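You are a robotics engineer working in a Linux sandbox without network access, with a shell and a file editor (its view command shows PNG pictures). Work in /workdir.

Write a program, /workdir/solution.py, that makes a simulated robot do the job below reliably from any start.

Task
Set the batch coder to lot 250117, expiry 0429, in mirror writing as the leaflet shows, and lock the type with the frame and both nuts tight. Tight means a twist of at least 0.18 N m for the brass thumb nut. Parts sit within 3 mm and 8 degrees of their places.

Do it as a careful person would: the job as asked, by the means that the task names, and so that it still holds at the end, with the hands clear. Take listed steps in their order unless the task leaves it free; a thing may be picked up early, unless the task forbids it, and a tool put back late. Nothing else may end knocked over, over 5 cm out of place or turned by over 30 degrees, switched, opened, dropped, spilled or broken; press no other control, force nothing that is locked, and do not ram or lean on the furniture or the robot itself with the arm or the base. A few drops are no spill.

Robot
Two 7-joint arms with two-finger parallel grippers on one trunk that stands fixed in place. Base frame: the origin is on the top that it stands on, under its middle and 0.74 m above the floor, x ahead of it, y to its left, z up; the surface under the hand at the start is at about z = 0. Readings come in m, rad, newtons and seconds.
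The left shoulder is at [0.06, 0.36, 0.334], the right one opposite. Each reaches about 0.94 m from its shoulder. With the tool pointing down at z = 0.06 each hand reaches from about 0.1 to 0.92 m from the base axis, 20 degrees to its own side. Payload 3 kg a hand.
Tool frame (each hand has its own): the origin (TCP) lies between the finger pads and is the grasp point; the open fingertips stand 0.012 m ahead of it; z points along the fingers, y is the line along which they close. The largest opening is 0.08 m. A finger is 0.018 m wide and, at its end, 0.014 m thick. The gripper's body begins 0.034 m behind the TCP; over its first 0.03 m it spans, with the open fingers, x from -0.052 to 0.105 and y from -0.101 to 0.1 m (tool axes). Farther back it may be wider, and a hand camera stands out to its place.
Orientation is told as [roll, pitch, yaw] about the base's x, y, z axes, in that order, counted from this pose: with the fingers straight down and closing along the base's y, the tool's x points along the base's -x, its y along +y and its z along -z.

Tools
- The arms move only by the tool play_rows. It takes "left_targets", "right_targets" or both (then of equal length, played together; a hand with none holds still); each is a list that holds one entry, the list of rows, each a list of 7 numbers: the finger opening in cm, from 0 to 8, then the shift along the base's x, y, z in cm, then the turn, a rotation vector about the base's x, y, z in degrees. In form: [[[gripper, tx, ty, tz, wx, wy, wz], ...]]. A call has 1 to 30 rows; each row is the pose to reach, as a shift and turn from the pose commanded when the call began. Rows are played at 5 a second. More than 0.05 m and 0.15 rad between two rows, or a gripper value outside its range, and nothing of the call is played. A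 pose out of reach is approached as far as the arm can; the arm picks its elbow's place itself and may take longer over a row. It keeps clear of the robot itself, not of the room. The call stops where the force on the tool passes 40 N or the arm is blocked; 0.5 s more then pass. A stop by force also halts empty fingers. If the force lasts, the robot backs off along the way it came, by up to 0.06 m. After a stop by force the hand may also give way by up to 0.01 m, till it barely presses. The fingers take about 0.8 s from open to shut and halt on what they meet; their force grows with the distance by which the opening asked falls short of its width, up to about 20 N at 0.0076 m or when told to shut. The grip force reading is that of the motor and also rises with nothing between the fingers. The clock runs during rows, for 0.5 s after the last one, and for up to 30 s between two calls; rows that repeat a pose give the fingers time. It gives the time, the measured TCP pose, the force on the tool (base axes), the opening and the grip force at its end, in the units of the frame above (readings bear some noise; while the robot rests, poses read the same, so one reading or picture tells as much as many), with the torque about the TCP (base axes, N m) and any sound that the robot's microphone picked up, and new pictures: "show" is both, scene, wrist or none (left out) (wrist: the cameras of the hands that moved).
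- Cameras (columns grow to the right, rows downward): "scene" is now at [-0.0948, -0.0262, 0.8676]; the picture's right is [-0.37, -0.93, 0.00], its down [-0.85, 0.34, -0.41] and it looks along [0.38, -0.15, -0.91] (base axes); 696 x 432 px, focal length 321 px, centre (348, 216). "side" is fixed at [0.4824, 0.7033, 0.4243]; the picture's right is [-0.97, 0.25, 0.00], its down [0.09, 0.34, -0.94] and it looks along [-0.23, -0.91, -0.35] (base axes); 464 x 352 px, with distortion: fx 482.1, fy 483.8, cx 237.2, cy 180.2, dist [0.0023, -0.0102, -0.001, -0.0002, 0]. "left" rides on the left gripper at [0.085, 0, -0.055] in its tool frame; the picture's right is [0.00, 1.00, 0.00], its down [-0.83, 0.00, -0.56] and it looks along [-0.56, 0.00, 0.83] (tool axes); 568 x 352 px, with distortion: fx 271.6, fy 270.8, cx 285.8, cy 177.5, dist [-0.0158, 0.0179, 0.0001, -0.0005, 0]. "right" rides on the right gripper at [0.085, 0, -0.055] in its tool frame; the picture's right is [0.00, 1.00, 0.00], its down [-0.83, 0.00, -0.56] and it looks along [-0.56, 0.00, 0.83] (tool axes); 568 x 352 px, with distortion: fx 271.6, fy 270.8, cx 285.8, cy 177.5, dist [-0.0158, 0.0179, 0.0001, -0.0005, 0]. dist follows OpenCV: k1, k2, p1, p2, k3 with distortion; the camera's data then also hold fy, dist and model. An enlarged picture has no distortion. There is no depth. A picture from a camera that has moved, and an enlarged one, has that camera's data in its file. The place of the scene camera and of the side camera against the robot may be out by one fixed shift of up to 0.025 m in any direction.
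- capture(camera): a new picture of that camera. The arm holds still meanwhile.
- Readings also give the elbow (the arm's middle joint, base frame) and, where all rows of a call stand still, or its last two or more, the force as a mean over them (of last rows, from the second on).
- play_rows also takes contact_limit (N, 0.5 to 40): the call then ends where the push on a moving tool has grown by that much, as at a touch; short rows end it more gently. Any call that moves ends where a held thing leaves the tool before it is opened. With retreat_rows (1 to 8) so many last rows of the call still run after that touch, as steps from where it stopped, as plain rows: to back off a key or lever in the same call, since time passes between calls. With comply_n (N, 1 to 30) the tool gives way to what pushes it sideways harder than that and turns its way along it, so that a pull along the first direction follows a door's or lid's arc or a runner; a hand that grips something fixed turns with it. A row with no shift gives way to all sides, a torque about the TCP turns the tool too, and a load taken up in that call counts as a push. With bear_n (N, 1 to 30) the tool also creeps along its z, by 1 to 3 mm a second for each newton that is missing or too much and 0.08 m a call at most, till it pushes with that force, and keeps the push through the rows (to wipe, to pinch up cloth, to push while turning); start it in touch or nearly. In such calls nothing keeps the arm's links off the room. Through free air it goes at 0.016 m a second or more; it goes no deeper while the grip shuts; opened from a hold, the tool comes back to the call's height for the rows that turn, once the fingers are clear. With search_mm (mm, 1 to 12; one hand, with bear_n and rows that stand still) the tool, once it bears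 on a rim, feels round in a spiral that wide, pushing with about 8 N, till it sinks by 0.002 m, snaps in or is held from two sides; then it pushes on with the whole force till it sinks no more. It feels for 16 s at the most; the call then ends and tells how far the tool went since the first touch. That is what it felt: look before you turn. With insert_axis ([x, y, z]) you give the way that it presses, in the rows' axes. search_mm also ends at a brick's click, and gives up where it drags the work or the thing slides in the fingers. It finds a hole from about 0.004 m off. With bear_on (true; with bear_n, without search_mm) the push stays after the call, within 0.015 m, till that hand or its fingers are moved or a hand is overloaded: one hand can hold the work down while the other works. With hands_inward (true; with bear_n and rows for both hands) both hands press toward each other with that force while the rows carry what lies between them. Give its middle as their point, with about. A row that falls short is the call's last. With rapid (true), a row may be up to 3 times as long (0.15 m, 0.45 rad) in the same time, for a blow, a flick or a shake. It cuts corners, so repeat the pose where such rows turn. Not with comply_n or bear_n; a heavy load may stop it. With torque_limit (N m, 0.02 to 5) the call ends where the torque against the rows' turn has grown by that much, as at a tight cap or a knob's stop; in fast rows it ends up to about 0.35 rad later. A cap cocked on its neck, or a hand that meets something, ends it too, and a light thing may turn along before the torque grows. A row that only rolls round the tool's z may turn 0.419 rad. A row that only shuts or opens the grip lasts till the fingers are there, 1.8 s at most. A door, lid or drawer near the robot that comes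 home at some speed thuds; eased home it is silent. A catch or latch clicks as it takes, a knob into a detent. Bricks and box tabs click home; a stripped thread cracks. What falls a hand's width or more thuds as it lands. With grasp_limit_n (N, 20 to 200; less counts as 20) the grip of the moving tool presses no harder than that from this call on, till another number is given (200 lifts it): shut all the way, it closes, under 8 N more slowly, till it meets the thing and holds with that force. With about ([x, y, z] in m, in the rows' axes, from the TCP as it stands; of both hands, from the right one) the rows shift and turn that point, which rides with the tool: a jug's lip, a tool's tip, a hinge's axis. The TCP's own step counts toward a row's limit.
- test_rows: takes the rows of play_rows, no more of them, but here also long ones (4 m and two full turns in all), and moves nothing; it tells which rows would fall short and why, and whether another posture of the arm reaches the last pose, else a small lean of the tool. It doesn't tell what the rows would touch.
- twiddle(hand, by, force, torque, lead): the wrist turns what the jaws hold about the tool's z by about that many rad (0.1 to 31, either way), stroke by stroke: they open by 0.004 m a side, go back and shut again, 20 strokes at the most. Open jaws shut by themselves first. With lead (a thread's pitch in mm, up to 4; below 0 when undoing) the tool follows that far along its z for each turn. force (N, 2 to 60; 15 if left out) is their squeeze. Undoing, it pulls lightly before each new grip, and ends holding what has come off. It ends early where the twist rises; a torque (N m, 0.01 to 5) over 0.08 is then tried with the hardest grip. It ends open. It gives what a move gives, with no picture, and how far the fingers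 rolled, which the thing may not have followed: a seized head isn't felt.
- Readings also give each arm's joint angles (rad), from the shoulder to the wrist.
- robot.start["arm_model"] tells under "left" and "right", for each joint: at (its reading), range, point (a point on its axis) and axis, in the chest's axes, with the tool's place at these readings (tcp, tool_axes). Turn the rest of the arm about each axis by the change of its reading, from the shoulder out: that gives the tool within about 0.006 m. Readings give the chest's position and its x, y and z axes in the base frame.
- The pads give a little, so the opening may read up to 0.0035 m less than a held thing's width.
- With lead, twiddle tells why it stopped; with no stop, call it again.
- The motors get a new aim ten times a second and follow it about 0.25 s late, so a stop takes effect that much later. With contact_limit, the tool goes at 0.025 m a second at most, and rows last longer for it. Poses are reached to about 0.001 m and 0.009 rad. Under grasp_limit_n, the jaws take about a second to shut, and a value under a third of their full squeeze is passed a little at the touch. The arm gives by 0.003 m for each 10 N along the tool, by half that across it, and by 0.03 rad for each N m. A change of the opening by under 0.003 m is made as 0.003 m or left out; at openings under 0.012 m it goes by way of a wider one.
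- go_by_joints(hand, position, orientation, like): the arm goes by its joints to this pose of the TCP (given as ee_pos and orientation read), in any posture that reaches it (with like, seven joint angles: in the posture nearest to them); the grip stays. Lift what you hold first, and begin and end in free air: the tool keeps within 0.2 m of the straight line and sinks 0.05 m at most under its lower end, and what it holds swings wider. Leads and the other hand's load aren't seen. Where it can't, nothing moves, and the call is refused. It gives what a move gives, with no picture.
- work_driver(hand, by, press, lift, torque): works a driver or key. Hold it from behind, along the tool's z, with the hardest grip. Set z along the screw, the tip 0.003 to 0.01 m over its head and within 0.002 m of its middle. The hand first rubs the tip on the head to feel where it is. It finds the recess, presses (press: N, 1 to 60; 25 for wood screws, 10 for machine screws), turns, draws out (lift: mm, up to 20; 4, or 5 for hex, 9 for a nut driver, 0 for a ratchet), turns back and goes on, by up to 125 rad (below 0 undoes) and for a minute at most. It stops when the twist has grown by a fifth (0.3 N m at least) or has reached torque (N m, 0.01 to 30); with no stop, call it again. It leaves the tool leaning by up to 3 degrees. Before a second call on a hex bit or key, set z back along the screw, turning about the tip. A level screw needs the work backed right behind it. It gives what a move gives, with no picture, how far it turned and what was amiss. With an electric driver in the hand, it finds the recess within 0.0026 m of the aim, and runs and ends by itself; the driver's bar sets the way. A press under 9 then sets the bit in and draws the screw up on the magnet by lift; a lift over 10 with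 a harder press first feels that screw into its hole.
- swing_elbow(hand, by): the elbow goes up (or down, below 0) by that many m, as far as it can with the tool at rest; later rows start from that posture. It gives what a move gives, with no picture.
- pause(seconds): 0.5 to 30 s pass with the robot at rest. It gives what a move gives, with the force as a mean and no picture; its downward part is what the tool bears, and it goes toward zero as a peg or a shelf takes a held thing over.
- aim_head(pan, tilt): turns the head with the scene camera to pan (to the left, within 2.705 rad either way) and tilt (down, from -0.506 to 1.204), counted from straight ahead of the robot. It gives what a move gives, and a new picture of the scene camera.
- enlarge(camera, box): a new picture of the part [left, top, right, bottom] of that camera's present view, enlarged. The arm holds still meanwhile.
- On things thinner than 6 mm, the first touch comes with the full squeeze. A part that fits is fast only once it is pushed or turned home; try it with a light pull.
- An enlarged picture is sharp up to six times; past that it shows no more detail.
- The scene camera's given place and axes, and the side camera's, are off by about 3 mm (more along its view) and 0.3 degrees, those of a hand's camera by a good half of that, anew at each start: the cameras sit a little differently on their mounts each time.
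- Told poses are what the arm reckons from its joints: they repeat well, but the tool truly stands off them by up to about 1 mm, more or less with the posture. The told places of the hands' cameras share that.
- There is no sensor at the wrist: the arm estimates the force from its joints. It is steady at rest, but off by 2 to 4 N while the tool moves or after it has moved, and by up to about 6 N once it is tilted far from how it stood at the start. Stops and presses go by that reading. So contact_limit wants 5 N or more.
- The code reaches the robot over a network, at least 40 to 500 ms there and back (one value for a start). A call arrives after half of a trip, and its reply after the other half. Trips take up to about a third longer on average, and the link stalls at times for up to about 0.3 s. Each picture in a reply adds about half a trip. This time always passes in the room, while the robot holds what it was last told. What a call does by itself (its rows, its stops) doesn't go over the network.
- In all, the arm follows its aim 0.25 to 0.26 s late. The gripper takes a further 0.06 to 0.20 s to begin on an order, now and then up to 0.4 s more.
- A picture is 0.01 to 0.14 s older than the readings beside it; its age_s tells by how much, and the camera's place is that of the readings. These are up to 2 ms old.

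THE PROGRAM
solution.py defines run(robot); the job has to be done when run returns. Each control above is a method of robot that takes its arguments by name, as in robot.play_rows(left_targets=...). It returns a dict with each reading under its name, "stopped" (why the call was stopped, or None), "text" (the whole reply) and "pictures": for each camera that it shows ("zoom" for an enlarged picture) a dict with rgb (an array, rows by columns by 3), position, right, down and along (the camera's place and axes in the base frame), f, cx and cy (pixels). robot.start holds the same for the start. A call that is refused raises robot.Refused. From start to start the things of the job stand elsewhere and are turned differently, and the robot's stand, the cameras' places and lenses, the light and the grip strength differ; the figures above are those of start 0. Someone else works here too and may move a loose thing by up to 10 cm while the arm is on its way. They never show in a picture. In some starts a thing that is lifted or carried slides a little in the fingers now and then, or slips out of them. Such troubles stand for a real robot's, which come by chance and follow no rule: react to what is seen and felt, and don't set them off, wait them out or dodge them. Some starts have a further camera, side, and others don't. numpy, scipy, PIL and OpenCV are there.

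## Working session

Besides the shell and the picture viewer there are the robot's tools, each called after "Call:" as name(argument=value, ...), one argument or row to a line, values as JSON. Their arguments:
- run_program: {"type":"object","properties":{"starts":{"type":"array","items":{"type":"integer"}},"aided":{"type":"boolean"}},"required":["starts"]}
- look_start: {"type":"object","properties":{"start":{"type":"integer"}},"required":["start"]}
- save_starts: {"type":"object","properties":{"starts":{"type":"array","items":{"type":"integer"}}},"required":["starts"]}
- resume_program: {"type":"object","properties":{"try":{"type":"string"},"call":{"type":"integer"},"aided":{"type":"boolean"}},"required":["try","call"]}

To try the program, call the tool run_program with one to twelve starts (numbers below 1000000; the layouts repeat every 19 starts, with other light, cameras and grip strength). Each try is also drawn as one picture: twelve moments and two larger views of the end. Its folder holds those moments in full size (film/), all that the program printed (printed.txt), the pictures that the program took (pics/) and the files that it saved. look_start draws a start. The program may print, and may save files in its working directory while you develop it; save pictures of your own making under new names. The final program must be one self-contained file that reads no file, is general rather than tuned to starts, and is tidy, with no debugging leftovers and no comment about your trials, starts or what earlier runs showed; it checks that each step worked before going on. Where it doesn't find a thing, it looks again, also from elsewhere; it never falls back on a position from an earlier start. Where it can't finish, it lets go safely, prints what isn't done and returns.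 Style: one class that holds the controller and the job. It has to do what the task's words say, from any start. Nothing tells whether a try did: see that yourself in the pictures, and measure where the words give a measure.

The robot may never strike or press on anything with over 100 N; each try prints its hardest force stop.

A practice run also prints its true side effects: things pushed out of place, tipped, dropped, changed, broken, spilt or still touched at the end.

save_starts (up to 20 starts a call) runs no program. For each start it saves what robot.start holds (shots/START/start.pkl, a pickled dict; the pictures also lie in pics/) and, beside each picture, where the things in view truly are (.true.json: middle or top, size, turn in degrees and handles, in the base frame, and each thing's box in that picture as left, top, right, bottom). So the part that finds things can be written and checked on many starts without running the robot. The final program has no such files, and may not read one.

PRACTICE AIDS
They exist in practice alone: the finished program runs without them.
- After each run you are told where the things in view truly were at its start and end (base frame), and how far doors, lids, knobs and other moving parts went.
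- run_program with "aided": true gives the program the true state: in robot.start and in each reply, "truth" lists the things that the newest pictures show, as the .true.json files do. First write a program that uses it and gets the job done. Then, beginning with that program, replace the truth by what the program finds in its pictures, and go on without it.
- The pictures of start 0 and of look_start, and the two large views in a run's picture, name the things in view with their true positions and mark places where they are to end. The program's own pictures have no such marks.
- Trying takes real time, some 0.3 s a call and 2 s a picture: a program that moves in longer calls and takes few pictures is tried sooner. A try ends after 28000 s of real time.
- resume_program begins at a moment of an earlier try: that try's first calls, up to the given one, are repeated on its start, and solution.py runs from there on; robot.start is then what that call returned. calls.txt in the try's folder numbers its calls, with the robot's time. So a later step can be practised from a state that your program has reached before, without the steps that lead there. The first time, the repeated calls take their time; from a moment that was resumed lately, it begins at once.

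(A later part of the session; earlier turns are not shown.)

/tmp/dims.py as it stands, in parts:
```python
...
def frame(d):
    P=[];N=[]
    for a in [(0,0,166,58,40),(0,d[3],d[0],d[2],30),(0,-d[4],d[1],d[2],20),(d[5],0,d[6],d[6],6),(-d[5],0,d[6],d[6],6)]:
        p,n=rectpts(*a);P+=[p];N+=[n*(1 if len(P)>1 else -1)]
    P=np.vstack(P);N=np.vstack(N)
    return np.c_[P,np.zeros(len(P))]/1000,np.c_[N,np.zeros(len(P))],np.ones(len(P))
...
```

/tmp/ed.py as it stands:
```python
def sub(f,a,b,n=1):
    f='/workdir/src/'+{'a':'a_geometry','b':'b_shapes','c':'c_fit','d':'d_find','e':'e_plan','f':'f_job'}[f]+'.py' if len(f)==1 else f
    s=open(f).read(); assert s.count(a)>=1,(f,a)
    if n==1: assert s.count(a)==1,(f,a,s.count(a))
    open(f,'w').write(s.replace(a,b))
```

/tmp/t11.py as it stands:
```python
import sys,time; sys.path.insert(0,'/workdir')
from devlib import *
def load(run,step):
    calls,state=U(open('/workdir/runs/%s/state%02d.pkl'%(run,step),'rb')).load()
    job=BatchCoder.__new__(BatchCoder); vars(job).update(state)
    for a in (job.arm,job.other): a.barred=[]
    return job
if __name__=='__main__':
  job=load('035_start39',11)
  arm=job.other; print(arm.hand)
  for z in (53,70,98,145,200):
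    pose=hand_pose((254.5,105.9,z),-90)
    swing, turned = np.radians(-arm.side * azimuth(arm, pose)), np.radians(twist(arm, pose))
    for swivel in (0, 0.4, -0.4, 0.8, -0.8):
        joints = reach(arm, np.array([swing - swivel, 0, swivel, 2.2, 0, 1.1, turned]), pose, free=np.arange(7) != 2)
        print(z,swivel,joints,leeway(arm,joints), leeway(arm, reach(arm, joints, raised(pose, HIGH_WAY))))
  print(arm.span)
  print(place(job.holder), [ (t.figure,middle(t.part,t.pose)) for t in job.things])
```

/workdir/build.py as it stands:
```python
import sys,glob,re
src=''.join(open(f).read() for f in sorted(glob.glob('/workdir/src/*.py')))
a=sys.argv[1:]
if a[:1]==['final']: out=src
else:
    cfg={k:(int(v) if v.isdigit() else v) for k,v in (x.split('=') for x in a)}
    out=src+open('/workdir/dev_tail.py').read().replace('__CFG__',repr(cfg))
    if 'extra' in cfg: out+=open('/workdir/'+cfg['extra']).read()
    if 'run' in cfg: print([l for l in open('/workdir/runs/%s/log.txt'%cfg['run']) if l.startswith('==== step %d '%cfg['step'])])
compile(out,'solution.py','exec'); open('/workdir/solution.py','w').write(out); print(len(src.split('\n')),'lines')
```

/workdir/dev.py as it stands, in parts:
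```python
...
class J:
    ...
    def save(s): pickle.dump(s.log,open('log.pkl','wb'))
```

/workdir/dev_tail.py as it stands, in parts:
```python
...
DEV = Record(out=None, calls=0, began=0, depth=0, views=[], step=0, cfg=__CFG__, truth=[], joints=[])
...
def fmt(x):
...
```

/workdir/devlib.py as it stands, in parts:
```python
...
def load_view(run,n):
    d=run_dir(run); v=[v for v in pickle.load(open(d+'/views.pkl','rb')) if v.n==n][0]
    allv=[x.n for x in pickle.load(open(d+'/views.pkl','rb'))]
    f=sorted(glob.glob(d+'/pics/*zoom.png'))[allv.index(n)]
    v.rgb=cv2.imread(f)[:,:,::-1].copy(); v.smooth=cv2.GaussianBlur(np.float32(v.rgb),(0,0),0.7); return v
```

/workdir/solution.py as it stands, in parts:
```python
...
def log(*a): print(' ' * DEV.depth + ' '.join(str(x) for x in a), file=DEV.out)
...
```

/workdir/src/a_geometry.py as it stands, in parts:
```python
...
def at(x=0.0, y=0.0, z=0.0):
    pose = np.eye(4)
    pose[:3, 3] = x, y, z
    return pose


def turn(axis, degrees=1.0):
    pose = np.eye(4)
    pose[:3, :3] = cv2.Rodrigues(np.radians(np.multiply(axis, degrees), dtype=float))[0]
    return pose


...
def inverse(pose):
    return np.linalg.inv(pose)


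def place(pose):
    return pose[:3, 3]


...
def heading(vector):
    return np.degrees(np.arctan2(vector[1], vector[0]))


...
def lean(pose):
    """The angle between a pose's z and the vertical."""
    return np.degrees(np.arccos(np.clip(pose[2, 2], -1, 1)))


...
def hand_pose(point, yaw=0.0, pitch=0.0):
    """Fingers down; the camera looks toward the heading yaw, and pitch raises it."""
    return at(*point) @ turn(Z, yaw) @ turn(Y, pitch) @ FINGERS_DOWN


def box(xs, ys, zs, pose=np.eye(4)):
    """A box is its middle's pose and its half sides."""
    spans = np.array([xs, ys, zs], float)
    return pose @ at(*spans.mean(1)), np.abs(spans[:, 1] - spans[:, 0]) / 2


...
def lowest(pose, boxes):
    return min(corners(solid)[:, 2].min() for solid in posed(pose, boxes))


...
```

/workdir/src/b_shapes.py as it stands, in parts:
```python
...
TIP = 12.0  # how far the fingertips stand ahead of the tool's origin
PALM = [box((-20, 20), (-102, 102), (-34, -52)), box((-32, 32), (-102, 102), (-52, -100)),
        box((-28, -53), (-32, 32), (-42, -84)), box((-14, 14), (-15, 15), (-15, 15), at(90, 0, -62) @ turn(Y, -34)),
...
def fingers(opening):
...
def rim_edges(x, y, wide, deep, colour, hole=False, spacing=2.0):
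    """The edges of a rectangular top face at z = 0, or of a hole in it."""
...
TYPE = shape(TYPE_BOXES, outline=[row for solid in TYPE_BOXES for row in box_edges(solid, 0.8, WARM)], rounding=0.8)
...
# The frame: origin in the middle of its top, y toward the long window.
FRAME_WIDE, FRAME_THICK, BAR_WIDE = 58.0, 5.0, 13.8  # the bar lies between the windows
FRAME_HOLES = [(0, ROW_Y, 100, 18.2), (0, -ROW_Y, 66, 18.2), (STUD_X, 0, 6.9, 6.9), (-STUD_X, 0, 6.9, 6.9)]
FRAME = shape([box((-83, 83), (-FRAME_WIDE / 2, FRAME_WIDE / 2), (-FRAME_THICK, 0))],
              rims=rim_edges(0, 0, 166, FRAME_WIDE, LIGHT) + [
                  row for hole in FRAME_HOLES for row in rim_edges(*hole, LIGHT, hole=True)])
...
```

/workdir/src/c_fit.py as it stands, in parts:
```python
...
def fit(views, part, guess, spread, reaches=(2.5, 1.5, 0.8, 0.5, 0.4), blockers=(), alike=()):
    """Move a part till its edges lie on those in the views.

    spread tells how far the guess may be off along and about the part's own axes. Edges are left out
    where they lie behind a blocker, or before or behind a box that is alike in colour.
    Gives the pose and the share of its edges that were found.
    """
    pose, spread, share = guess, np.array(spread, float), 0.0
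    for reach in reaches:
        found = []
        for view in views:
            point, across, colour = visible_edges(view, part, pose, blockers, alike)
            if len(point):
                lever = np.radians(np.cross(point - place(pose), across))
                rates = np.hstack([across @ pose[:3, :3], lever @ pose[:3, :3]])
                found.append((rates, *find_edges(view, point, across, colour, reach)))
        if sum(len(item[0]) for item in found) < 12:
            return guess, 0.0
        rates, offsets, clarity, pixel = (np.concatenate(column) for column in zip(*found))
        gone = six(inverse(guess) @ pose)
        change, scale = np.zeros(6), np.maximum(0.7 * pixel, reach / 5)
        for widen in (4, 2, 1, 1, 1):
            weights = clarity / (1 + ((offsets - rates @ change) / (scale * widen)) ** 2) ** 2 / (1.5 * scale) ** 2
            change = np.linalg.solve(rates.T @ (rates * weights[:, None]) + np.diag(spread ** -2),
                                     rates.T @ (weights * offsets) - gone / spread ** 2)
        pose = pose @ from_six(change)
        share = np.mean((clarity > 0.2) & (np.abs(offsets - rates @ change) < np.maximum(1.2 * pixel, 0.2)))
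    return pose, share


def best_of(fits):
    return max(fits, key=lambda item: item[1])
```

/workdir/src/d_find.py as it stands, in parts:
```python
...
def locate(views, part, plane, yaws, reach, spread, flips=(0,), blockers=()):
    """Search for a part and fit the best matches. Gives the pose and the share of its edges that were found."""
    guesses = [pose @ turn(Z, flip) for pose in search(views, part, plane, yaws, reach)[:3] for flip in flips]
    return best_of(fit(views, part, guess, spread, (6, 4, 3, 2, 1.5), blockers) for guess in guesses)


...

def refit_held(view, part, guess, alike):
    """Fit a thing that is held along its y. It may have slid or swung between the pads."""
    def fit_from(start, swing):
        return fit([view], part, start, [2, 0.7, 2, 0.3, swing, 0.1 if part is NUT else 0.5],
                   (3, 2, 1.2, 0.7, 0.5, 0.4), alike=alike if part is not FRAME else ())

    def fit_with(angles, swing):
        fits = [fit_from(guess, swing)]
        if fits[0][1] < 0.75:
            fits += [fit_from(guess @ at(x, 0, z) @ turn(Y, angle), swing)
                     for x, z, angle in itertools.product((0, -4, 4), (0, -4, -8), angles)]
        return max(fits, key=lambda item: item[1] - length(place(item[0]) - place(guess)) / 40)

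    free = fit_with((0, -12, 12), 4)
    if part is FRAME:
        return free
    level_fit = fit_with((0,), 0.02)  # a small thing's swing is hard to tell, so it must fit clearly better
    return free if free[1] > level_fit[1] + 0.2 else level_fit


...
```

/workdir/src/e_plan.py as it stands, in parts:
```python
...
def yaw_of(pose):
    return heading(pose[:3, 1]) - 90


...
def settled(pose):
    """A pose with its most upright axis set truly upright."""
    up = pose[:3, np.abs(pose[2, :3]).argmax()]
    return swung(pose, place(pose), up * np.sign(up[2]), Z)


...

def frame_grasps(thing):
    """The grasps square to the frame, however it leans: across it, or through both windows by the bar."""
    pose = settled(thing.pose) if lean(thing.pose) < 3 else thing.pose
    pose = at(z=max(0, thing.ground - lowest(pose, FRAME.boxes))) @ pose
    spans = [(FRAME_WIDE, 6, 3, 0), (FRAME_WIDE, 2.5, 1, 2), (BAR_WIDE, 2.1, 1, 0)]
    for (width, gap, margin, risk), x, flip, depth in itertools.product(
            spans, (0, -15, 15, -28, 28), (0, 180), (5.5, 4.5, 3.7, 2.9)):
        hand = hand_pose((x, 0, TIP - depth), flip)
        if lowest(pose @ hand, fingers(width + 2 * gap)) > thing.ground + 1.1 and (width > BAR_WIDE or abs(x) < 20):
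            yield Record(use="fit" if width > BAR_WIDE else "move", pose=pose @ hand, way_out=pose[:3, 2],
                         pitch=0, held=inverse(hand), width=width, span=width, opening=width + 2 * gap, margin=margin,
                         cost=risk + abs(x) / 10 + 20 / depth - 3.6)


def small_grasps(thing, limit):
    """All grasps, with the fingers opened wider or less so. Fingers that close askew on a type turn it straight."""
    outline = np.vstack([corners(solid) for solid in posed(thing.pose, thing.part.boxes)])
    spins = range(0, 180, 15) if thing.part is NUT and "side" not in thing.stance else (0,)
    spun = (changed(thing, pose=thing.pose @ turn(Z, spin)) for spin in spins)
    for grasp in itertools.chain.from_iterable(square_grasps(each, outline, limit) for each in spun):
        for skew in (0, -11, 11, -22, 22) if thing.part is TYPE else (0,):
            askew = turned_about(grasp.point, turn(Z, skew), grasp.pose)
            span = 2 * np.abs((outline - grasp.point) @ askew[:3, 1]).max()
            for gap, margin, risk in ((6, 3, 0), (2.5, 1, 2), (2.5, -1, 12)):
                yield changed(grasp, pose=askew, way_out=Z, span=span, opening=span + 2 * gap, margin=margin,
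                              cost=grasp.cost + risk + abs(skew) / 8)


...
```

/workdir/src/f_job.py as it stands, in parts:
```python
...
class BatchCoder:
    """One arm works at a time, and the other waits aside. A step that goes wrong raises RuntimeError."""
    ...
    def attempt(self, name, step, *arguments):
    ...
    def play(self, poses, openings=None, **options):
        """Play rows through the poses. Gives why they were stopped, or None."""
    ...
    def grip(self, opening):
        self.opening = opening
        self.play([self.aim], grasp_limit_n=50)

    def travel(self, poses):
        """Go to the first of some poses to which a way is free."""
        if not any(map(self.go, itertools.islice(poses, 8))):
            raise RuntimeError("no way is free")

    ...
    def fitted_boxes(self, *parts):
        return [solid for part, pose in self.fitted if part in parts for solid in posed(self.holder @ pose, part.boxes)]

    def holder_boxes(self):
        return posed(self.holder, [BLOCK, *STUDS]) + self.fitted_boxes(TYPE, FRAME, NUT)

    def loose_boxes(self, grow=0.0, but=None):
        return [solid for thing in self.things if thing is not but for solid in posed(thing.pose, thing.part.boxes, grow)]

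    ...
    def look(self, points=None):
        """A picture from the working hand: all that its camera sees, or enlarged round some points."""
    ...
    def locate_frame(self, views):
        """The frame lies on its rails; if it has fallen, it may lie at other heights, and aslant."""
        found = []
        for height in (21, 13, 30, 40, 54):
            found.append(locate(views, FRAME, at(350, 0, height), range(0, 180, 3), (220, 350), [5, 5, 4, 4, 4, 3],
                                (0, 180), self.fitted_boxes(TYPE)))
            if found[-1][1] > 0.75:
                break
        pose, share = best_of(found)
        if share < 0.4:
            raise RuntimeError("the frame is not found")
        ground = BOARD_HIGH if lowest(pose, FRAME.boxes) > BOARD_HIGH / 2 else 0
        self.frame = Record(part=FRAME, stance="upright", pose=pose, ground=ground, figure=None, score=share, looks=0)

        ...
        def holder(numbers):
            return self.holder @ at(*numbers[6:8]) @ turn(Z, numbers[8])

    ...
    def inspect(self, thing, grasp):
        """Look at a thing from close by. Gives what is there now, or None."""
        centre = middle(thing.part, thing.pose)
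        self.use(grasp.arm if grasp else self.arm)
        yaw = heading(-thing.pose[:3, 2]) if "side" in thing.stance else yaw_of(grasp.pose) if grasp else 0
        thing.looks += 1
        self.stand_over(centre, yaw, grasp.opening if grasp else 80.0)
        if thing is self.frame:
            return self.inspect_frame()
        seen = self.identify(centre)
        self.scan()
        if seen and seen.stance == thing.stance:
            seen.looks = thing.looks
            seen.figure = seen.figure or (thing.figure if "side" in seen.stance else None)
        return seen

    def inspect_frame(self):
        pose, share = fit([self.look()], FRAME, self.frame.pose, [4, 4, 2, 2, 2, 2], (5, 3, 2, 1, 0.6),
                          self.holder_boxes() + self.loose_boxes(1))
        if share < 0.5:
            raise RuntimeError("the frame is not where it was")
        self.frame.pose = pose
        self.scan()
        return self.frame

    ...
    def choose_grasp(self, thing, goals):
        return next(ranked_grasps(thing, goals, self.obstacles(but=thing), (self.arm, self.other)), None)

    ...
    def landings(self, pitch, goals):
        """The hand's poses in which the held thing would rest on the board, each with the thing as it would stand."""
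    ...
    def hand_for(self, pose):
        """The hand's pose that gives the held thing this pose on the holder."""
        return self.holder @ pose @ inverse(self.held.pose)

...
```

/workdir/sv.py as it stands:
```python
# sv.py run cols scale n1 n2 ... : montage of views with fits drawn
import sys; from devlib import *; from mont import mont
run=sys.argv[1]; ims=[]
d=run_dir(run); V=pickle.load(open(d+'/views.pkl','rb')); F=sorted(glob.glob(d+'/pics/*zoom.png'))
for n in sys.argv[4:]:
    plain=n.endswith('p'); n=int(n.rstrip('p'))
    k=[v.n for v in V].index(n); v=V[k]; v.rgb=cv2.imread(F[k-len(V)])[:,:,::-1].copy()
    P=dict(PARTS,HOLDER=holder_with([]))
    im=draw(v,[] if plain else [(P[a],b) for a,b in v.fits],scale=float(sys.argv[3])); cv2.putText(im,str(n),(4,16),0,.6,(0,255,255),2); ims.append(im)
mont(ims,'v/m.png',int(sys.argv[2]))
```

```bash
cd /workdir; for r in 043_start49 043_start31; do awk '/==== step 12/{f=1} /==== step 13/{f=0} f' runs/$r/log.txt | grep -v "^ *\.[0-9]* [0-9.]* [lr] [0-9]* \[\|> find\|> choose\|> survey\|> ident\|> inspect\|frame_is_home\|> look_\|> locate\|HOP" | sed 's/  */ /g; s/\[ /[/g' | cut -c1-170 | sed -n 7,30p; echo; done
```

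```text
< choose_grasp <fit right H[436.3 -20.2 26.2] y90.0 p-0.0 o70 c0.0>
> pick <FRAME upright None [436.3 -20.2 19.7] y-90 z-172 l0 g8 s0.75> <fit right H[436.3 -20.2 26.2] y90.0 p-0.0 o70 c0.0>
 .775 921.4 r 3 [435.2 -19.4 62.5] [-0.1 0.2 90. ] F [0.0, 0.0, 1.9] Tz 0.04 w 69.9 0.0 q3 0.1 q7 -41 
 .777 923.6 r 7 contac=9 [435.6 -20.1 26.9] [-0.1 0.2 90. ] F [0.3, 0.1, 1.5] Tz 0.06 w 69.9 0.1 q3 0.1 q7 -40 
 .778 925.1 r 1 grasp_=50 [435.3 -20. 27.2] [-0.1 0.2 90. ] F [0.4, 0.2, 1.6] Tz 0.05 w 57.3 27.9 q3 0.1 q7 -40 
 .779 925.9 r 1 [435.5 -20.1 61.6] [0. 0.1 90. ] F [0.7, 0.5, 0.2] Tz -0.12 w 57.3 27.7 q3 0.2 q7 -41 
< pick True
.781 927.5 r 4 [346.8 -3.8 81.1] [0. 0.1 90. ] F [-0.1, 0.0, 0.5] Tz 0.03 w 57.3 27.6 q3 0.2 q7 -32 
X drop P[347.6 -3.9 73.2] y-90.0 l0.1
.782 928.5 r 1 grasp_=50 [346.7 -3.8 80.7] [0. 0.1 90. ] F [-0.1, -0.3, 1.3] Tz 0.03 w 65.1 0.0 q3 0.2 q7 -32 
.783 930.1 r 5 [346.7 -3.8 80.7] [0. 0.1 90. ] F [0.0, -0.3, 1.3] Tz 0.04 w 65.1 0.1 q3 0.2 q7 -32 
> recover
 .784 931.5 r 1 grasp_=50 [346.7 -3.9 80.7] [0. 0.1 90. ] F [0.0, -0.3, 1.3] Tz 0.05 w 69.2 0.1 q3 0.2 q7 -32 
 .785 932.3 r 1 [346.2 -4. 93.4] [0. 0.1 90. ] F [-0.2, -0.2, 0.2] Tz -0.05 w 69.2 0.1 q3 0.2 q7 -33 
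 .787 936.8 r 17 [429.8 -169.6 281.3] [0.1 25.1 0. ] F [0.1, 0.6, -2.1] Tz -0.01 w 79.9 0.1 q3 -0.0 q7 19 
 .790 938.8 r 5 [358.7 -250.3 271.3] [0. 34.8 -0.1] F [0.0, 0.1, 0.5] Tz 0.07 w 79.9 0.0 q3 -0.1 q7 13 
 .793 941.9 r 11 [399.1 -319.8 661.5] [0. 0. 0.1] F [0.8, -0.2, 0.5] Tz -0.02 w 79.9 0.1 q3 -0.1 q7 11 
 .795 945.1 l 12 [429.9 169.3 279.4] [0. 24.9 0.1] F [-0.3, -0.1, -2.0] Tz 0.07 w 79.9 0.3 q3 0.3 q7 18 
 .798 947.0 l 5 [360.5 249.5 269.7] [-0.1 34.8 0.2] F [1.3, -0.3, -5.2] Tz 0.06 w 79.9 0.1 q3 0.2 q7 10 
 .801 951.9 l 5 [430.1 169. 279.1] [0. 25.4 -0.3] F [-1.5, 1.1, -3.8] Tz 0.12 w 79.9 0.0 q3 0.3 q7 18 
 .804 953.9 l 5 [360.5 249. 269.7] [0.1 35. 0. ] F [0.6, 0.2, -2.7] Tz 0.02 w 79.9 0.0 q3 0.2 q7 10 
 .807 957.1 l 11 [400.6 319.7 659.1] [-0.1 0. -0.2] F [-0.8, 2.2, -1.4] Tz -0.06 w 79.9 0.0 q3 0.1 q7 4 
 .809 960.3 r 12 [429. -170.5 281.4] [-0.2 24.9 -0.4] F [0.9, -1.6, 0.9] Tz 0.09 w 79.9 0.0 q3 -0.0 q7 19 
 .812 962.3 r 5 [359.1 -249.9 272.1] [0.3 35. 0.3] F [0.4, 0.5, -1.0] Tz 0.19 w 79.9 0.0 q3 -0.1 q7 12 

< choose_grasp <fit right H[435.1 -20.7 26.1] y90.0 p0.0 o70 c0.1>
> pick <FRAME upright None [435.1 -20.7 19.6] y-90 z165 l0 g8 s1.00> <fit right H[435.1 -20.7 26.1] y90.0 p0.0 o70 c0.1>
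 .642 813.5 r 3 [434.6 -19.4 62. ] [-0.1 0.1 90. ] F [-1.3, -0.9, 0.3] Tz -0.01 w 70.0 0.1 q3 0.4 q7 -30 
 .644 815.7 r 7 contac=9 [435.6 -19.6 27. ] [-0.1 0.1 90. ] F [-1.4, 0.2, 0.2] Tz 0.0 w 70.0 0.1 q3 0.3 q7 -28 
 .645 817.4 r 1 grasp_=50 [435.5 -19.6 27.1] [-0.1 0.1 90. ] F [-1.3, 0.2, 0.2] Tz -0.02 w 57.6 22.2 q3 0.3 q7 -28 
 .646 818.3 r 1 [435. -20.4 62.1] [-0.1 0.1 89.9] F [-1.2, 0.9, -1.8] Tz -0.03 w 57.6 21.8 q3 0.4 q7 -30 
< pick True
.648 820.2 r 6 [281.5 21.1 81. ] [0.2 0.1 95.4] F [0.1, 0.2, -1.1] Tz -0.05 w 57.6 22.1 q3 0.6 q7 -19 
X drop P[280.7 20.4 73.4] y-84.6 l0.2
.649 821.3 r 1 grasp_=50 [281.7 20.9 81. ] [0.2 0.2 95.4] F [0.1, 0.3, -0.4] Tz -0.06 w 65.6 0.1 q3 0.6 q7 -19 
.650 822.9 r 5 [281.7 20.9 81. ] [0.2 0.2 95.4] F [0.1, 0.3, -0.4] Tz -0.07 w 65.6 0.0 q3 0.6 q7 -19 
> recover
 .651 823.9 r 1 grasp_=50 [281.7 20.9 81. ] [0.2 0.2 95.4] F [0.2, 0.3, -0.3] Tz -0.06 w 69.6 0.1 q3 0.6 q7 -19 
 .652 824.8 r 1 [281.4 20.9 93.1] [0.2 0.1 95.4] F [0.3, -0.3, -0.8] Tz -0.05 w 69.6 0.0 q3 0.6 q7 -22 
 .654 829.4 r 18 [430.8 -169.1 281.1] [0.1 24.9 0.1] F [-2.1, 0.8, 1.4] Tz 0.0 w 79.6 0.2 q3 0.3 q7 18 
 .657 831.4 r 5 [360.8 -249.7 271.2] [0. 34.9 0.1] F [-1.2, 0.8, 1.0] Tz 0.03 w 79.6 0.1 q3 0.2 q7 9 
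 .660 834.6 r 11 [400.9 -319.5 660.9] [0.2 0.2 -0.3] F [-0.5, -0.6, 1.0] Tz -0.14 w 79.6 0.1 q3 0.1 q7 3 
 .662 836.2 l 1 [399.4 319.9 659. ] [-0.1 -0.2 0. ] F [-1.7, 0.8, 1.8] Tz -0.13 w 79.6 0.2 q3 0.4 q7 -7 
 .665 839.5 l 1 [429.2 170.2 278.7] [0.1 25.1 0.2] F [-2.2, -0.1, 1.5] Tz -0.11 w 79.6 0.1 q3 0.0 q7 19 
 .668 841.4 l 5 [359.3 249.4 269.5] [0. 34.9 0.1] F [-2.8, 0.3, 2.4] Tz -0.15 w 79.6 0.1 q3 -0.0 q7 12 
 ! RuntimeError('the frame is not found')
 ! RuntimeError('the frame is not found')
 ! RuntimeError('the frame is not found')
> recover
```

```bash
cd /workdir; cat > st.sh <<'E'
#!/bin/bash
# st.sh run step [lines] [width] [q: leave out plain moves]
F='^ *> \(find\|choose_grasp\|height_over\|identify\|inspect\|look_at\)\|^ *< inspect'
[ -n "$5" ] && F="$F"'\|^ *\.[0-9]* [0-9.]* [lr] \([0-9]* *\[\|HOP\|1 grasp\)\|> survey\|frame_is_home\|> look_\|> locate\|< find'
awk -v a="==== step $2 " -v b="==== step $(($2+1)) " 'index($0,a)==1{f=1} index($0,b)==1{f=0} f' /workdir/runs/$1/log.txt | grep -v "$F" | sed 's/  */ /g; s/\[ /[/g' | cut -c1-${4:-200} | uniq | sed -n "${3:-1,60}p"
E
./st.sh 043_start49 12 7,22 150 q; echo; ./st.sh 043_start31 12 7,22 150 q; python3 sv.py 043_start49 2 0.8 788p 796p; cp v/m.png v/m1.png; python3 sv.py 043_start31 2 0.8 655p 666p; python3 -c "
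from PIL import Image
a=Image.open('v/m1.png');b=Image.open('v/m.png');c=Image.new('RGB',(a.width,a.height+b.height));c.paste(a,(0,0));c.paste(b,(0,a.height));c.save('v/m.png');print(c.size)"
```

```text
< pick True
X drop P[347.6 -3.9 73.2] y-90.0 l0.1
> recover
 fit 816 FRAME P[378.2 -3.5 22. ] y-87.6 l34.7 moved [0.97 1.05 0.3 -2.06 -0.76 2.08] share 0.34
 ! RuntimeError('the frame is not where it was')
> recover
 fit 849 FRAME P[377. -1.7 28.6] y-89.8 l35.0 moved [1.01 -0.32 1.27 0.14 0.11 -0.34] share 0.93
 < identify <NUT upright None [413. 106.8 14.1] y0 z-77 l0 g8.01216 s1.34>
 ! RuntimeError('none is to be seen that the hands can get at')
> recover
 fit 925 FRAME P[377.4 -1.7 28.4] y-89.8 l35.0 moved [1.1 -0.46 1.22 -2.13 -0.1 -0.39] share 0.96
 < identify <NUT upright None [412.8 107. 14.1] y-0 z-94 l0 g8.00418 s1.35>
 ! RuntimeError('none is to be seen that the hands can get at')
> recover
 fit 1001 FRAME P[377.4 -1.7 28.4] y-89.8 l34.9 moved [1.1 0.3 1.18 -0.22 -0.06 -0.62] share 0.98
 < identify <NUT upright None [412.8 106.9 14. ] y0 z-88 l0 g8.00599 s1.35>

< pick True
X drop P[280.7 20.4 73.4] y-84.6 l0.2
> recover
 ! RuntimeError('the frame is not found')
> recover
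 fit 702 FRAME P[265.2 19.6 21. ] y-84.4 l5.6 moved [2.04 -3.49 7.48 5.72 1.01 -0.08] share 0.74
 ! RuntimeError('none is to be seen that the hands can get at')
> recover
 < choose_grasp <fit left H[303.4 37.4 58.4] y-85.9 p3.2 o70 c0.0>
 fit 776 FRAME P[304. 34.9 48.5] y-84.9 l3.0 moved [3.09 -0.03 -3.26 -4.71 -0.82 0.82] share 0.40
 ! RuntimeError('the frame is not where it was')
> recover
 ! RuntimeError('the frame is not found')
> recover
 ! RuntimeError('the frame is not found')
X FAILED STEP
(908, 562)
```

View /workdir/v/m.png

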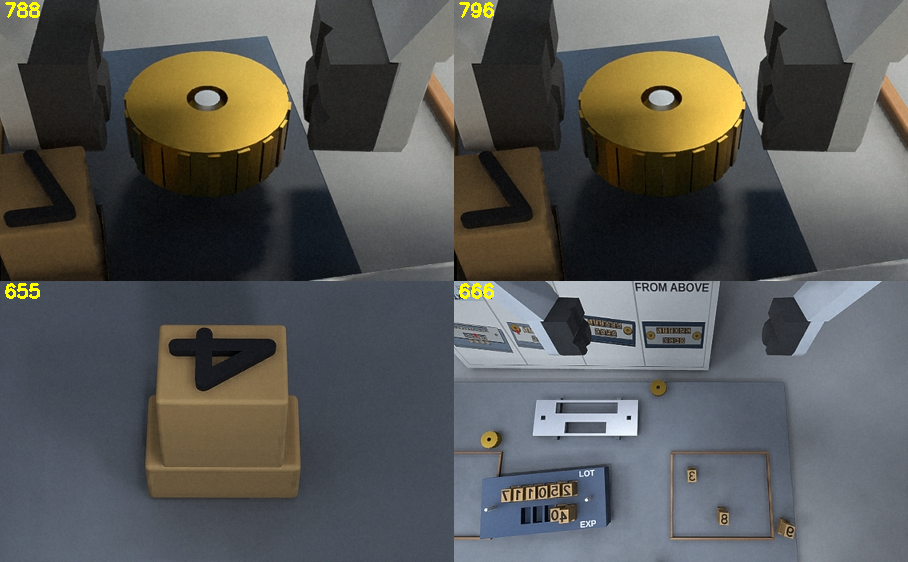

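```bash
cd /workdir; ls runs/043_start49/pics | wc -l; ls runs/043_start49/pics | head -3;  ls runs/043_start49/pics | tail -3; ls runs/043_start31/pics | wc -l; ls runs/043_start31/pics | head -3; python3 -c "
import pickle,sys
sys.path.insert(0,'.')
from devlib import *
for r in ('043_start49','043_start31'):
  V=pickle.load(open('runs/%s/views.pkl'%r,'rb')); print(len(V),[v.n for v in V][-3:])"; ls runs/043_start49/film
```

```text
1016
000_left.json
000_left.png
000_right.json
995_zoom.png
998_zoom.json
998_zoom.png
570
000_left.json
000_left.png
000_right.json
504 [1855, 1858, 1861]
281 [1186, 1190, 1197]
00_0s.png
01_48s.png
02_96s.png
03_208s.png
04_330s.png
05_506s.png
06_696s.png
07_858s.png
08_1057s.png
09_1447s.png
10_1786s.png
11_2102s.png
```

```bash
cd /workdir; sed -i "s|F=sorted(glob.glob(d+'/pics/\*zoom.png'))|F=sorted(glob.glob(d+'/pics/*zoom.png'),key=lambda f:int(f.split('/')[-1].split('_')[0]))|" sv.py; sed -i "s|f=sorted(glob.glob(d+'/pics/\*zoom.png'))\[|f=sorted(glob.glob(d+'/pics/*zoom.png'),key=lambda f:int(f.split('/')[-1].split('_')[0]))[|" devlib.py; python3 sv.py 043_start49 3 0.7 788p 796p 849; cp v/m.png v/m1.png; python3 sv.py 043_start31 3 0.7 655p 666p 702; python3 -c "
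from PIL import Image
a=Image.open('v/m1.png');b=Image.open('v/m.png');c=Image.new('RGB',(a.width,a.height+b.height));c.paste(a,(0,0));c.paste(b,(0,a.height));c.save('v/m.png');print(c.size)"
```

```text
(1194, 492)
```

View /workdir/v/m.png

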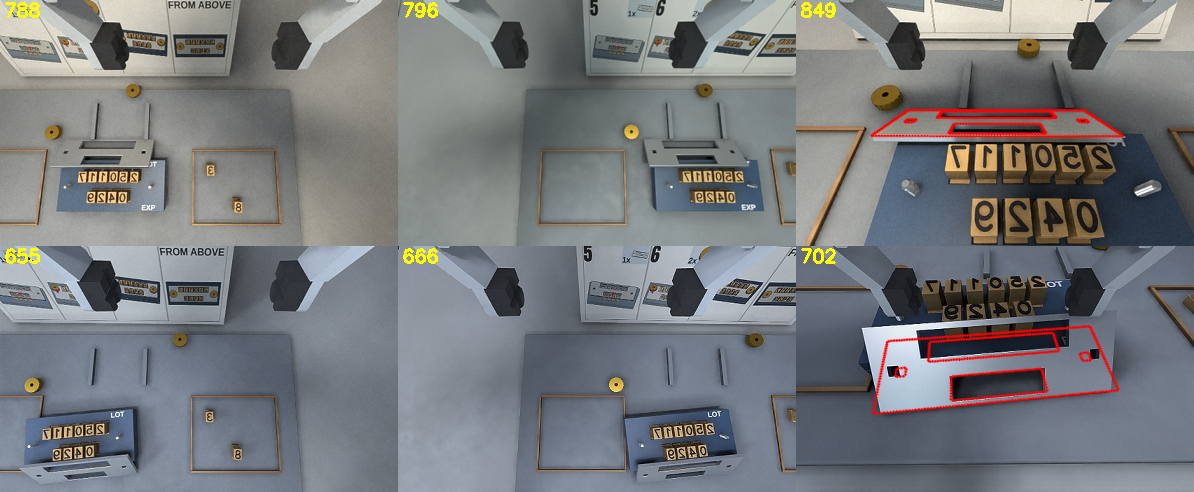

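```bash
cd /workdir; cat > /tmp/t19.py <<'E'
import sys; sys.path.insert(0,'/tmp')
from t11 import *
def frame_planes(holder):
    for height in (21, 13, 40, 54, 30):
        yield at(350, 0, height), range(0, 180, 3), (220, 350)
    for (y, z), slope, side in itertools.product(((42, 0), (25, 17)), (20, 33, 46, 60), (0, 180)):
        yield holder @ turn(Z, side) @ at(0, y, z) @ turn(X, -slope) @ at(z=FRAME_THICK), range(-30, 31, 3), (110, 40)
def sets(run):
    L=open('runs/%s/log.txt'%run).read().split('\n'); V=pickle.load(open('runs/%s/views.pkl'%run,'rb')); out=[]; last=0; on=False
    for l in L:
        if l.startswith('==== step 12'): on=True
        if l.strip().startswith('.') and l.split()[0][1:].isdigit(): last=int(l.split()[0][1:])
        if on and '> look_over' in l: out.append([v.n for v in V if v.n<=last+1][-4:])
    return out
if __name__=='__main__':
  for run,k in (('043_start49',(0,2)),('043_start31',(0,1,3)),('042_start24',(1,))):
    job=load(run,12); S=sets(run)
    for i in k:
        views=[load_view(run,n) for n in S[i]]; t=time.time()
        F=[locate(views,FRAME,*p,[5,5,4,4,4,3],(0,180),job.fitted_boxes(TYPE)) for p in frame_planes(job.holder)]
        order=sorted(range(len(F)),key=lambda j:-F[j][1])
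        print(run,S[i],'%.1fs'%(time.time()-t))
        for j in order[:5]: print('   ',j,place(F[j][0]).round(0),'y%.0f l%.0f s%.2f'%(heading(F[j][0][:3,0]),lean(F[j][0]),F[j][1]))
E
python3 /tmp/t19.py
```

```text
043_start49 [788, 791, 796, 799] 9.2s
    1 [377.  -2.  25.] y-89 l33 s0.66
    5 [376.  -1.  28.] y-89 l35 s0.66
    15 [376.  -1.  28.] y-89 l35 s0.65
    7 [376.  -1.  28.] y-89 l35 s0.65
    9 [376.  -1.  28.] y-89 l35 s0.64
043_start49 [897, 900, 905, 908] 9.4s
    1 [377.  -1.  27.] y-90 l33 s0.65
    15 [376.  -1.  28.] y-89 l35 s0.62
    17 [376.  -1.  28.] y-89 l35 s0.61
    9 [376.  -1.  28.] y-89 l36 s0.61
    5 [376.  -1.  28.] y-89 l35 s0.60
043_start31 [655, 658, 666, 669] 8.7s
    18 [259.  19.  31.] y-84 l47 s0.83
    10 [259.  19.  31.] y-84 l47 s0.83
    12 [259.  19.  30.] y-84 l47 s0.80
    20 [275.  21.  51.] y95 l57 s0.41
    1 [269.  21.  16.] y-84 l2 s0.39
043_start31 [674, 677, 682, 685] 8.7s
    12 [259.  19.  30.] y-84 l47 s0.85
    18 [259.  19.  30.] y-84 l47 s0.84
    10 [259.  19.  30.] y-84 l47 s0.84
    16 [259.  19.  30.] y-84 l47 s0.83
    1 [268.  22.  14.] y-84 l1 s0.42
043_start31 [781, 784, 789, 792] 8.1s
    12 [259.  19.  30.] y-84 l47 s0.83
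    18 [259.  19.  30.] y-84 l47 s0.82
    10 [259.  19.  30.] y-84 l47 s0.82
    20 [276.  21.  52.] y96 l57 s0.42
    16 [282.  22.  53.] y97 l42 s0.40
042_start24 [432, 435, 440, 443] 7.7s
    3 [ 378. -116.   30.] y-89 l20 s0.97
    7 [ 378. -116.   30.] y-89 l20 s0.97
    0 [ 378. -116.   30.] y-89 l20 s0.97
    1 [ 378. -116.   30.] y-89 l20 s0.97
    2 [ 378. -116.   30.] y-89 l20 s0.97
```

```bash
cd /workdir; python3 - <<'E'
exec(open('/tmp/ed.py').read())
import re
s=open('src/e_plan.py').read()
a=s.index('def frame_grasps'); b=s.index('def small_grasps')
s=s[:a]+'''def frame_holds():
    """The ways to hold the frame: the place, yaw and pitch of the hand on it, the width there, the gap, a cost."""
    for yaw, x in itertools.product((0, 180), (0, -15, 15, -28, 28)):
        for gap, risk in ((6, 0), (2.5, 2)):
            yield (x, 0), yaw, 0, FRAME_WIDE, gap, risk + abs(x) / 10
    for (_, y, long, _), yaw, end in itertools.product(FRAME_HOLES[:2], (90, -90), (-1, 1)):  # a window and an end
        yield (end * (FRAME_LONG + long) / 4, y), yaw, 42, (FRAME_LONG - long) / 2, 4, 0


def frame_grasps(thing):
    """The grasps that are square to the frame, however it leans."""
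    pose = settled(thing.pose) if lean(thing.pose) < 3 else thing.pose
    pose = at(z=max(0, thing.ground - lowest(pose, FRAME.boxes))) @ pose
    for (spot, yaw, pitch, width, gap, cost), depth in itertools.product(frame_holds(), (5.5, 4.5, 3.7, 2.9)):
        hand = hand_pose((*spot, 0), yaw, pitch)
        hand = at(z=-depth - lowest(hand, [FINGERTIP])) @ hand
        if lowest(pose @ hand, fingers(width + 2 * gap)) > thing.ground + 1.1:
            yield Record(use="move" if pitch else "fit", pose=pose @ hand, pitch=pitch, way_out=pose[:3, 2],
                         held=inverse(hand), width=width, span=width, opening=width + 2 * gap, margin=gap / 2,
                         cost=cost + 20 / depth - 3.6)


'''+s[b:]
open('src/e_plan.py','w').write(s)
sub('b','FRAME_WIDE, FRAME_THICK, BAR_WIDE = 58.0, 5.0, 13.8  # the bar lies between the windows','FRAME_LONG, FRAME_WIDE, FRAME_THICK = 166.0, 58.0, 5.0')
sub('b','box((-83, 83), (-FRAME_WIDE','box((-FRAME_LONG / 2, FRAME_LONG / 2), (-FRAME_WIDE')
sub('b','rim_edges(0, 0, 166, FRAME_WIDE','rim_edges(0, 0, FRAME_LONG, FRAME_WIDE')
sub('b','''PALM = [box''','''FINGERTIP = box((-9, 9), (0, 0), (0, TIP))
PALM = [box''')
sub('d','''def refit_held(''','''def frame_planes(holder):
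    """Where to search for the frame: on its rails; if it has fallen, at other heights, or against holder or types."""
    for height in (21, 13, 40, 54, 30):
        yield at(350, 0, height), range(0, 180, 3), (220, 350)
    for (y, z), slope, side in itertools.product(((42, 0), (25, 17)), (25, 45, 62), (0, 180)):
        yield holder @ turn(Z, side) @ at(0, y, z) @ turn(X, -slope) @ at(z=FRAME_THICK), range(-30, 31, 3), (110, 40)


def refit_held(''')
sub('f','''        """The frame lies on its rails; if it has fallen, it may lie at other heights, and aslant."""
        found = []
        for height in (21, 13, 30, 40, 54):
            found.append(locate(views, FRAME, at(350, 0, height), range(0, 180, 3), (220, 350), [5, 5, 4, 4, 4, 3],
                                (0, 180), self.fitted_boxes(TYPE)))
            if found[-1][1] > 0.75:
''','''        found = []
        for plane in frame_planes(self.holder):
            found.append(locate(views, FRAME, *plane, [5, 5, 4, 4, 4, 3], (0, 180), self.fitted_boxes(TYPE)))
            if found[-1][1] > 0.85:
''')
sub('f','''        yaw = heading(-thing.pose[:3, 2]) if "side" in thing.stance else yaw_of(grasp.pose) if grasp else 0
''','''        yaw = heading(-thing.pose[:3, 2]) if 15 < lean(thing.pose) < 135 else yaw_of(grasp.pose) if grasp else 0
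''')
sub('f','''        pose, share = fit([self.look()], FRAME, self.frame.pose, [4, 4, 2, 2, 2, 2], (5, 3, 2, 1, 0.6),
                          self.holder_boxes() + self.loose_boxes(1))
''','''        view, blockers = self.look(), self.holder_boxes() + self.loose_boxes(1)
        pose, share = best_of(fit([view], FRAME, self.frame.pose @ turn(X, roll) @ turn(Z, flip), [4, 4, 2, 2, 2, 2],
                                  (5, 3, 2, 1, 0.6), blockers) for flip in (0, 180) for roll in (0, -7, 7))
''')
E
cat > /tmp/t18.py <<'E'
import sys; sys.path.insert(0,'/tmp')
from t11 import *
job=load('042_start24',12)
goals=[job.holder@at(z=6)]
def show(tag):
    t=time.time(); g=job.choose_grasp(job.frame,goals)
    print(tag, g and (g.use,g.arm.hand,place(g.pose).round(1),round(yaw_of(g.pose)),'lean %.0f'%(180-lean(g.pose)),g.opening,round(g.cost,1)),'%.1fs'%(time.time()-t))
    if g and g.use=='move':
        job.held=Record(thing=job.frame,pose=g.held,width=g.width,opening=g.opening,pitch=g.pitch); p=job.frame.pose; job.frame.pose=None
        if g.arm is not job.arm: job.arm,job.other=job.other,job.arm
        l=next(job.landings(g.pitch,goals),None); print('    lands',l and (place(l[0]),yaw_of(l[0]),place(l[1].pose)),'%.1fs'%(time.time()-t)); job.frame.pose=p
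show('rails')
job.frame.pose=at(431,151,12)@turn(Z,-60); show('board')
def leaning(side,slope,flip=0,x=0):
    d=24/np.sin(np.radians(slope))
    job.frame.pose=job.holder@turn(Z,side)@at(x,42,0)@turn(X,-slope)@at(0,d-29,5)@turn(Z,flip); show('side %d slope %d flip %d'%(side,slope,flip))
for side in (0,180):
  for slope in (26,35,47,60): leaning(side,slope,side)
job.frame.pose=job.holder@at(8,10,22.5); show('on types')
job.frame.pose=job.holder@at(20,40,12)@turn(X,-20); show('on types and holder')
E
python3 /tmp/t18.py
```

```text
rails ('fit', 'left', array([ 430.9, -117.2,   26.7]), -89, 'lean 0', 70.0, np.float64(1.1)) 0.0s
board ('fit', 'left', array([431. , 151. ,  21.3]), -60, 'lean 0', 70.0, np.float64(2.3)) 0.0s
side 0 slope 26 flip 0 ('move', 'left', array([372.9, -61.5,  40.7]), -179, 'lean 16', 58.0, np.float64(15.2)) 0.0s
    lands (array([388.17, 193.7 ,  22.44]), np.float64(-150.0), array([431.03, 151.47,  13.  ])) 0.1s
side 0 slope 35 flip 0 ('move', 'left', array([364.1, -61.7,  46.5]), -179, 'lean 7', 58.0, np.float64(16.0)) 0.0s
    lands (array([388.17, 193.7 ,  23.44]), np.float64(-150.0), array([431.03, 151.47,  13.  ])) 0.1s
side 0 slope 47 flip 0 ('move', 'left', array([381.7, -52.9,  27.4]), -179, 'lean 5', 41.0, np.float64(15.1)) 0.0s
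    lands (array([411.64, 217.06,  22.44]), np.float64(-150.0), array([431.03, 151.47,  13.  ])) 0.1s
side 0 slope 60 flip 0 ('move', 'left', array([377.5, -53. ,  26.5]), -179, 'lean 18', 41.0, np.float64(15.1)) 0.0s
    lands (array([411.64, 217.06,  22.44]), np.float64(-150.0), array([431.03, 151.47,  13.  ])) 0.1s
side 180 slope 26 flip 180 ('move', 'left', array([258.6, -55.2,  40.7]), 1, 'lean 16', 41.0, np.float64(15.1)) 0.0s
    lands (array([447.03, 217.97,  22.44]), np.float64(0.0), array([431.03, 151.47,  13.  ])) 0.1s
side 180 slope 35 flip 180 ('move', 'left', array([241.9, -64.1,  27.3]), 1, 'lean 7', 58.0, np.float64(15.2)) 0.0s
    lands (array([415.03, 209.47,  22.44]), np.float64(0.0), array([431.03, 151.47,  13.  ])) 0.1s
side 180 slope 47 flip 180 ('move', 'left', array([271.4, -55. ,  50.8]), 1, 'lean 5', 41.0, np.float64(15.1)) 0.0s
    lands (array([447.03, 217.97,  22.44]), np.float64(0.0), array([431.03, 151.47,  13.  ])) 0.1s
side 180 slope 60 flip 180 ('move', 'left', array([269.8, -55. ,  54.2]), 1, 'lean 18', 41.0, np.float64(15.2)) 0.0s
    lands (array([447.03, 217.97,  22.44]), np.float64(0.0), array([431.03, 151.47,  13.  ])) 0.1s
on types ('fit', 'left', array([ 327.1, -128.4,   62.4]), -89, 'lean 0', 63.0, np.float64(4.9)) 0.1s
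on types and holder ('fit', 'left', array([ 360.1, -139.8,   51.4]), -89, 'lean 20', 70.0, np.float64(3.0)) 0.0s
```

```bash
cd /workdir; cat > x7.py <<'E'
TRIES=14
DEV.offs=None
_lower=BatchCoder.lower_frame
def lower(self,seat):
    if DEV.offs is None: DEV.offs=[(10,55,0),(-15,-48,0),(25,62,15),(5,15,0),(60,30,50),(0,-40,8)] if self.holder[1,3]>0 else [(0,45,0),(20,-60,-10),(-70,5,0),(0,25,80),(-10,40,0),(4,3,2)]
    if not DEV.offs: return _lower(self,seat)
    x,y,a=DEV.offs.pop(0)
    self.travel([self.hand_for(at(x,y,35)@seat@turn(Z,b)) for b in (a,-a,0)])
    log('X drop',fmt(self.pose()@self.held.pose))
    w=self.width(); self.held=None; self.grip(w+8); self.play([self.aim]*5)
    raise RuntimeError('X dropped')
BatchCoder.lower_frame=lower
def run_(self):
    self.attempt('bench',self.find_bench)
    self.attempt('frame',self.set_frame)
BatchCoder.run=run_
E
python3 build.py extra=x7.py most=600; ./st.sh 043_start49 13 8,24 170 q; echo; ./st.sh 043_start49 14 8,24 170 q
```

```text
1652 lines
 < pick True
 X drop P[344.3 18.9 88.2] y169.5 l0.3
 ! RuntimeError('X dropped')
> recover
 < identify <NUT upright None [343.7 7. 37.5] y-0 z5 l0 g32 s1.20>
 < identify <NUT on its head None [342.2 32.8 37.6] y-0 z-158 l179 g32 s1.17>
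> start_nut [-69. 0. 0.]
 < choose_grasp <fit right H[412.7 107.1 24.7] y30.0 p0.0 o39 c0.6>
 < identify <NUT upright None [413.2 103.3 14.1] y0 z-3 l1 g8.00738 s1.37>
 < choose_grasp <fit right H[413.3 103.3 24.6] y0.0 p0.0 o37 c0.6>
 > pick <NUT upright None [413.2 103.3 14.1] y0 z-3 l1 g8.00738 s1.37> <fit right H[413.3 103.3 24.6] y0.0 p0.0 o37 c0.6>
 .1187 1328.0 r 7 contac=9 [412.4 103.4 26. ] [0.2 -0.2 0. ] F [0.5, -0.6, 2.0] Tz 0.08 w 36.6 0.1 q3 -0.1 q7 45 
 < pick True
 held 1192 NUT P[322. 49.3 89. ] y169.6 l0.2 moved [0.63 -0.08 -1.19 -0.03 0. 0. ] share 1.00
 fit 1192 HOLDER P[321.3 -20.1 32. ] y-90.1 l0.0 moved [0.39 -0.33 -0.01 0.01 0. 0.16] share 0.48
 .1194 1337.8 r 3 contac=9 [321.5 48.5 72. ] [0.1 0.1 170. ] F [-0.3, -0.5, 0.8] Tz -0.04 w 24.4 28.3 q3 0.3 q7 -101 
 held 1195 NUT P[322.5 48.6 64.9] y170.0 l0.2 moved [-0.7 0. 0.53 0.01 0. -0. ] share 1.00

 < pick True
 X drop P[313.4 -97.4 88.3] y98.3 l0.2
 ! RuntimeError('X dropped')
> recover
 < identify <NUT upright None [310.5 -98.3 37.5] y-0 z64 l1 g32 s1.09>
> start_nut [69. 0. 0.]
 < choose_grasp <fit right H[310.5 -98.3 48. ] y-135.0 p0.0 o37 c0.8>
 < identify <NUT upright None [310.5 -98.5 37.4] y-0 z62 l0 g32 s1.10>
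 < choose_grasp <fit left H[310.6 -98.5 47.9] y-90.0 p0.0 o37 c0.8>
 < identify <on its narrow side None [310. -98.9 41.3] y-124 z147 l102 g32 s1.00>
 ! RuntimeError('none is to be seen that the hands can get at')
> recover
> start_nut [69. 0. 0.]
 ! RuntimeError('none is to be seen that the hands can get at')
> recover
> start_nut [69. 0. 0.]
 ! RuntimeError('none is to be seen that the hands can get at')
```

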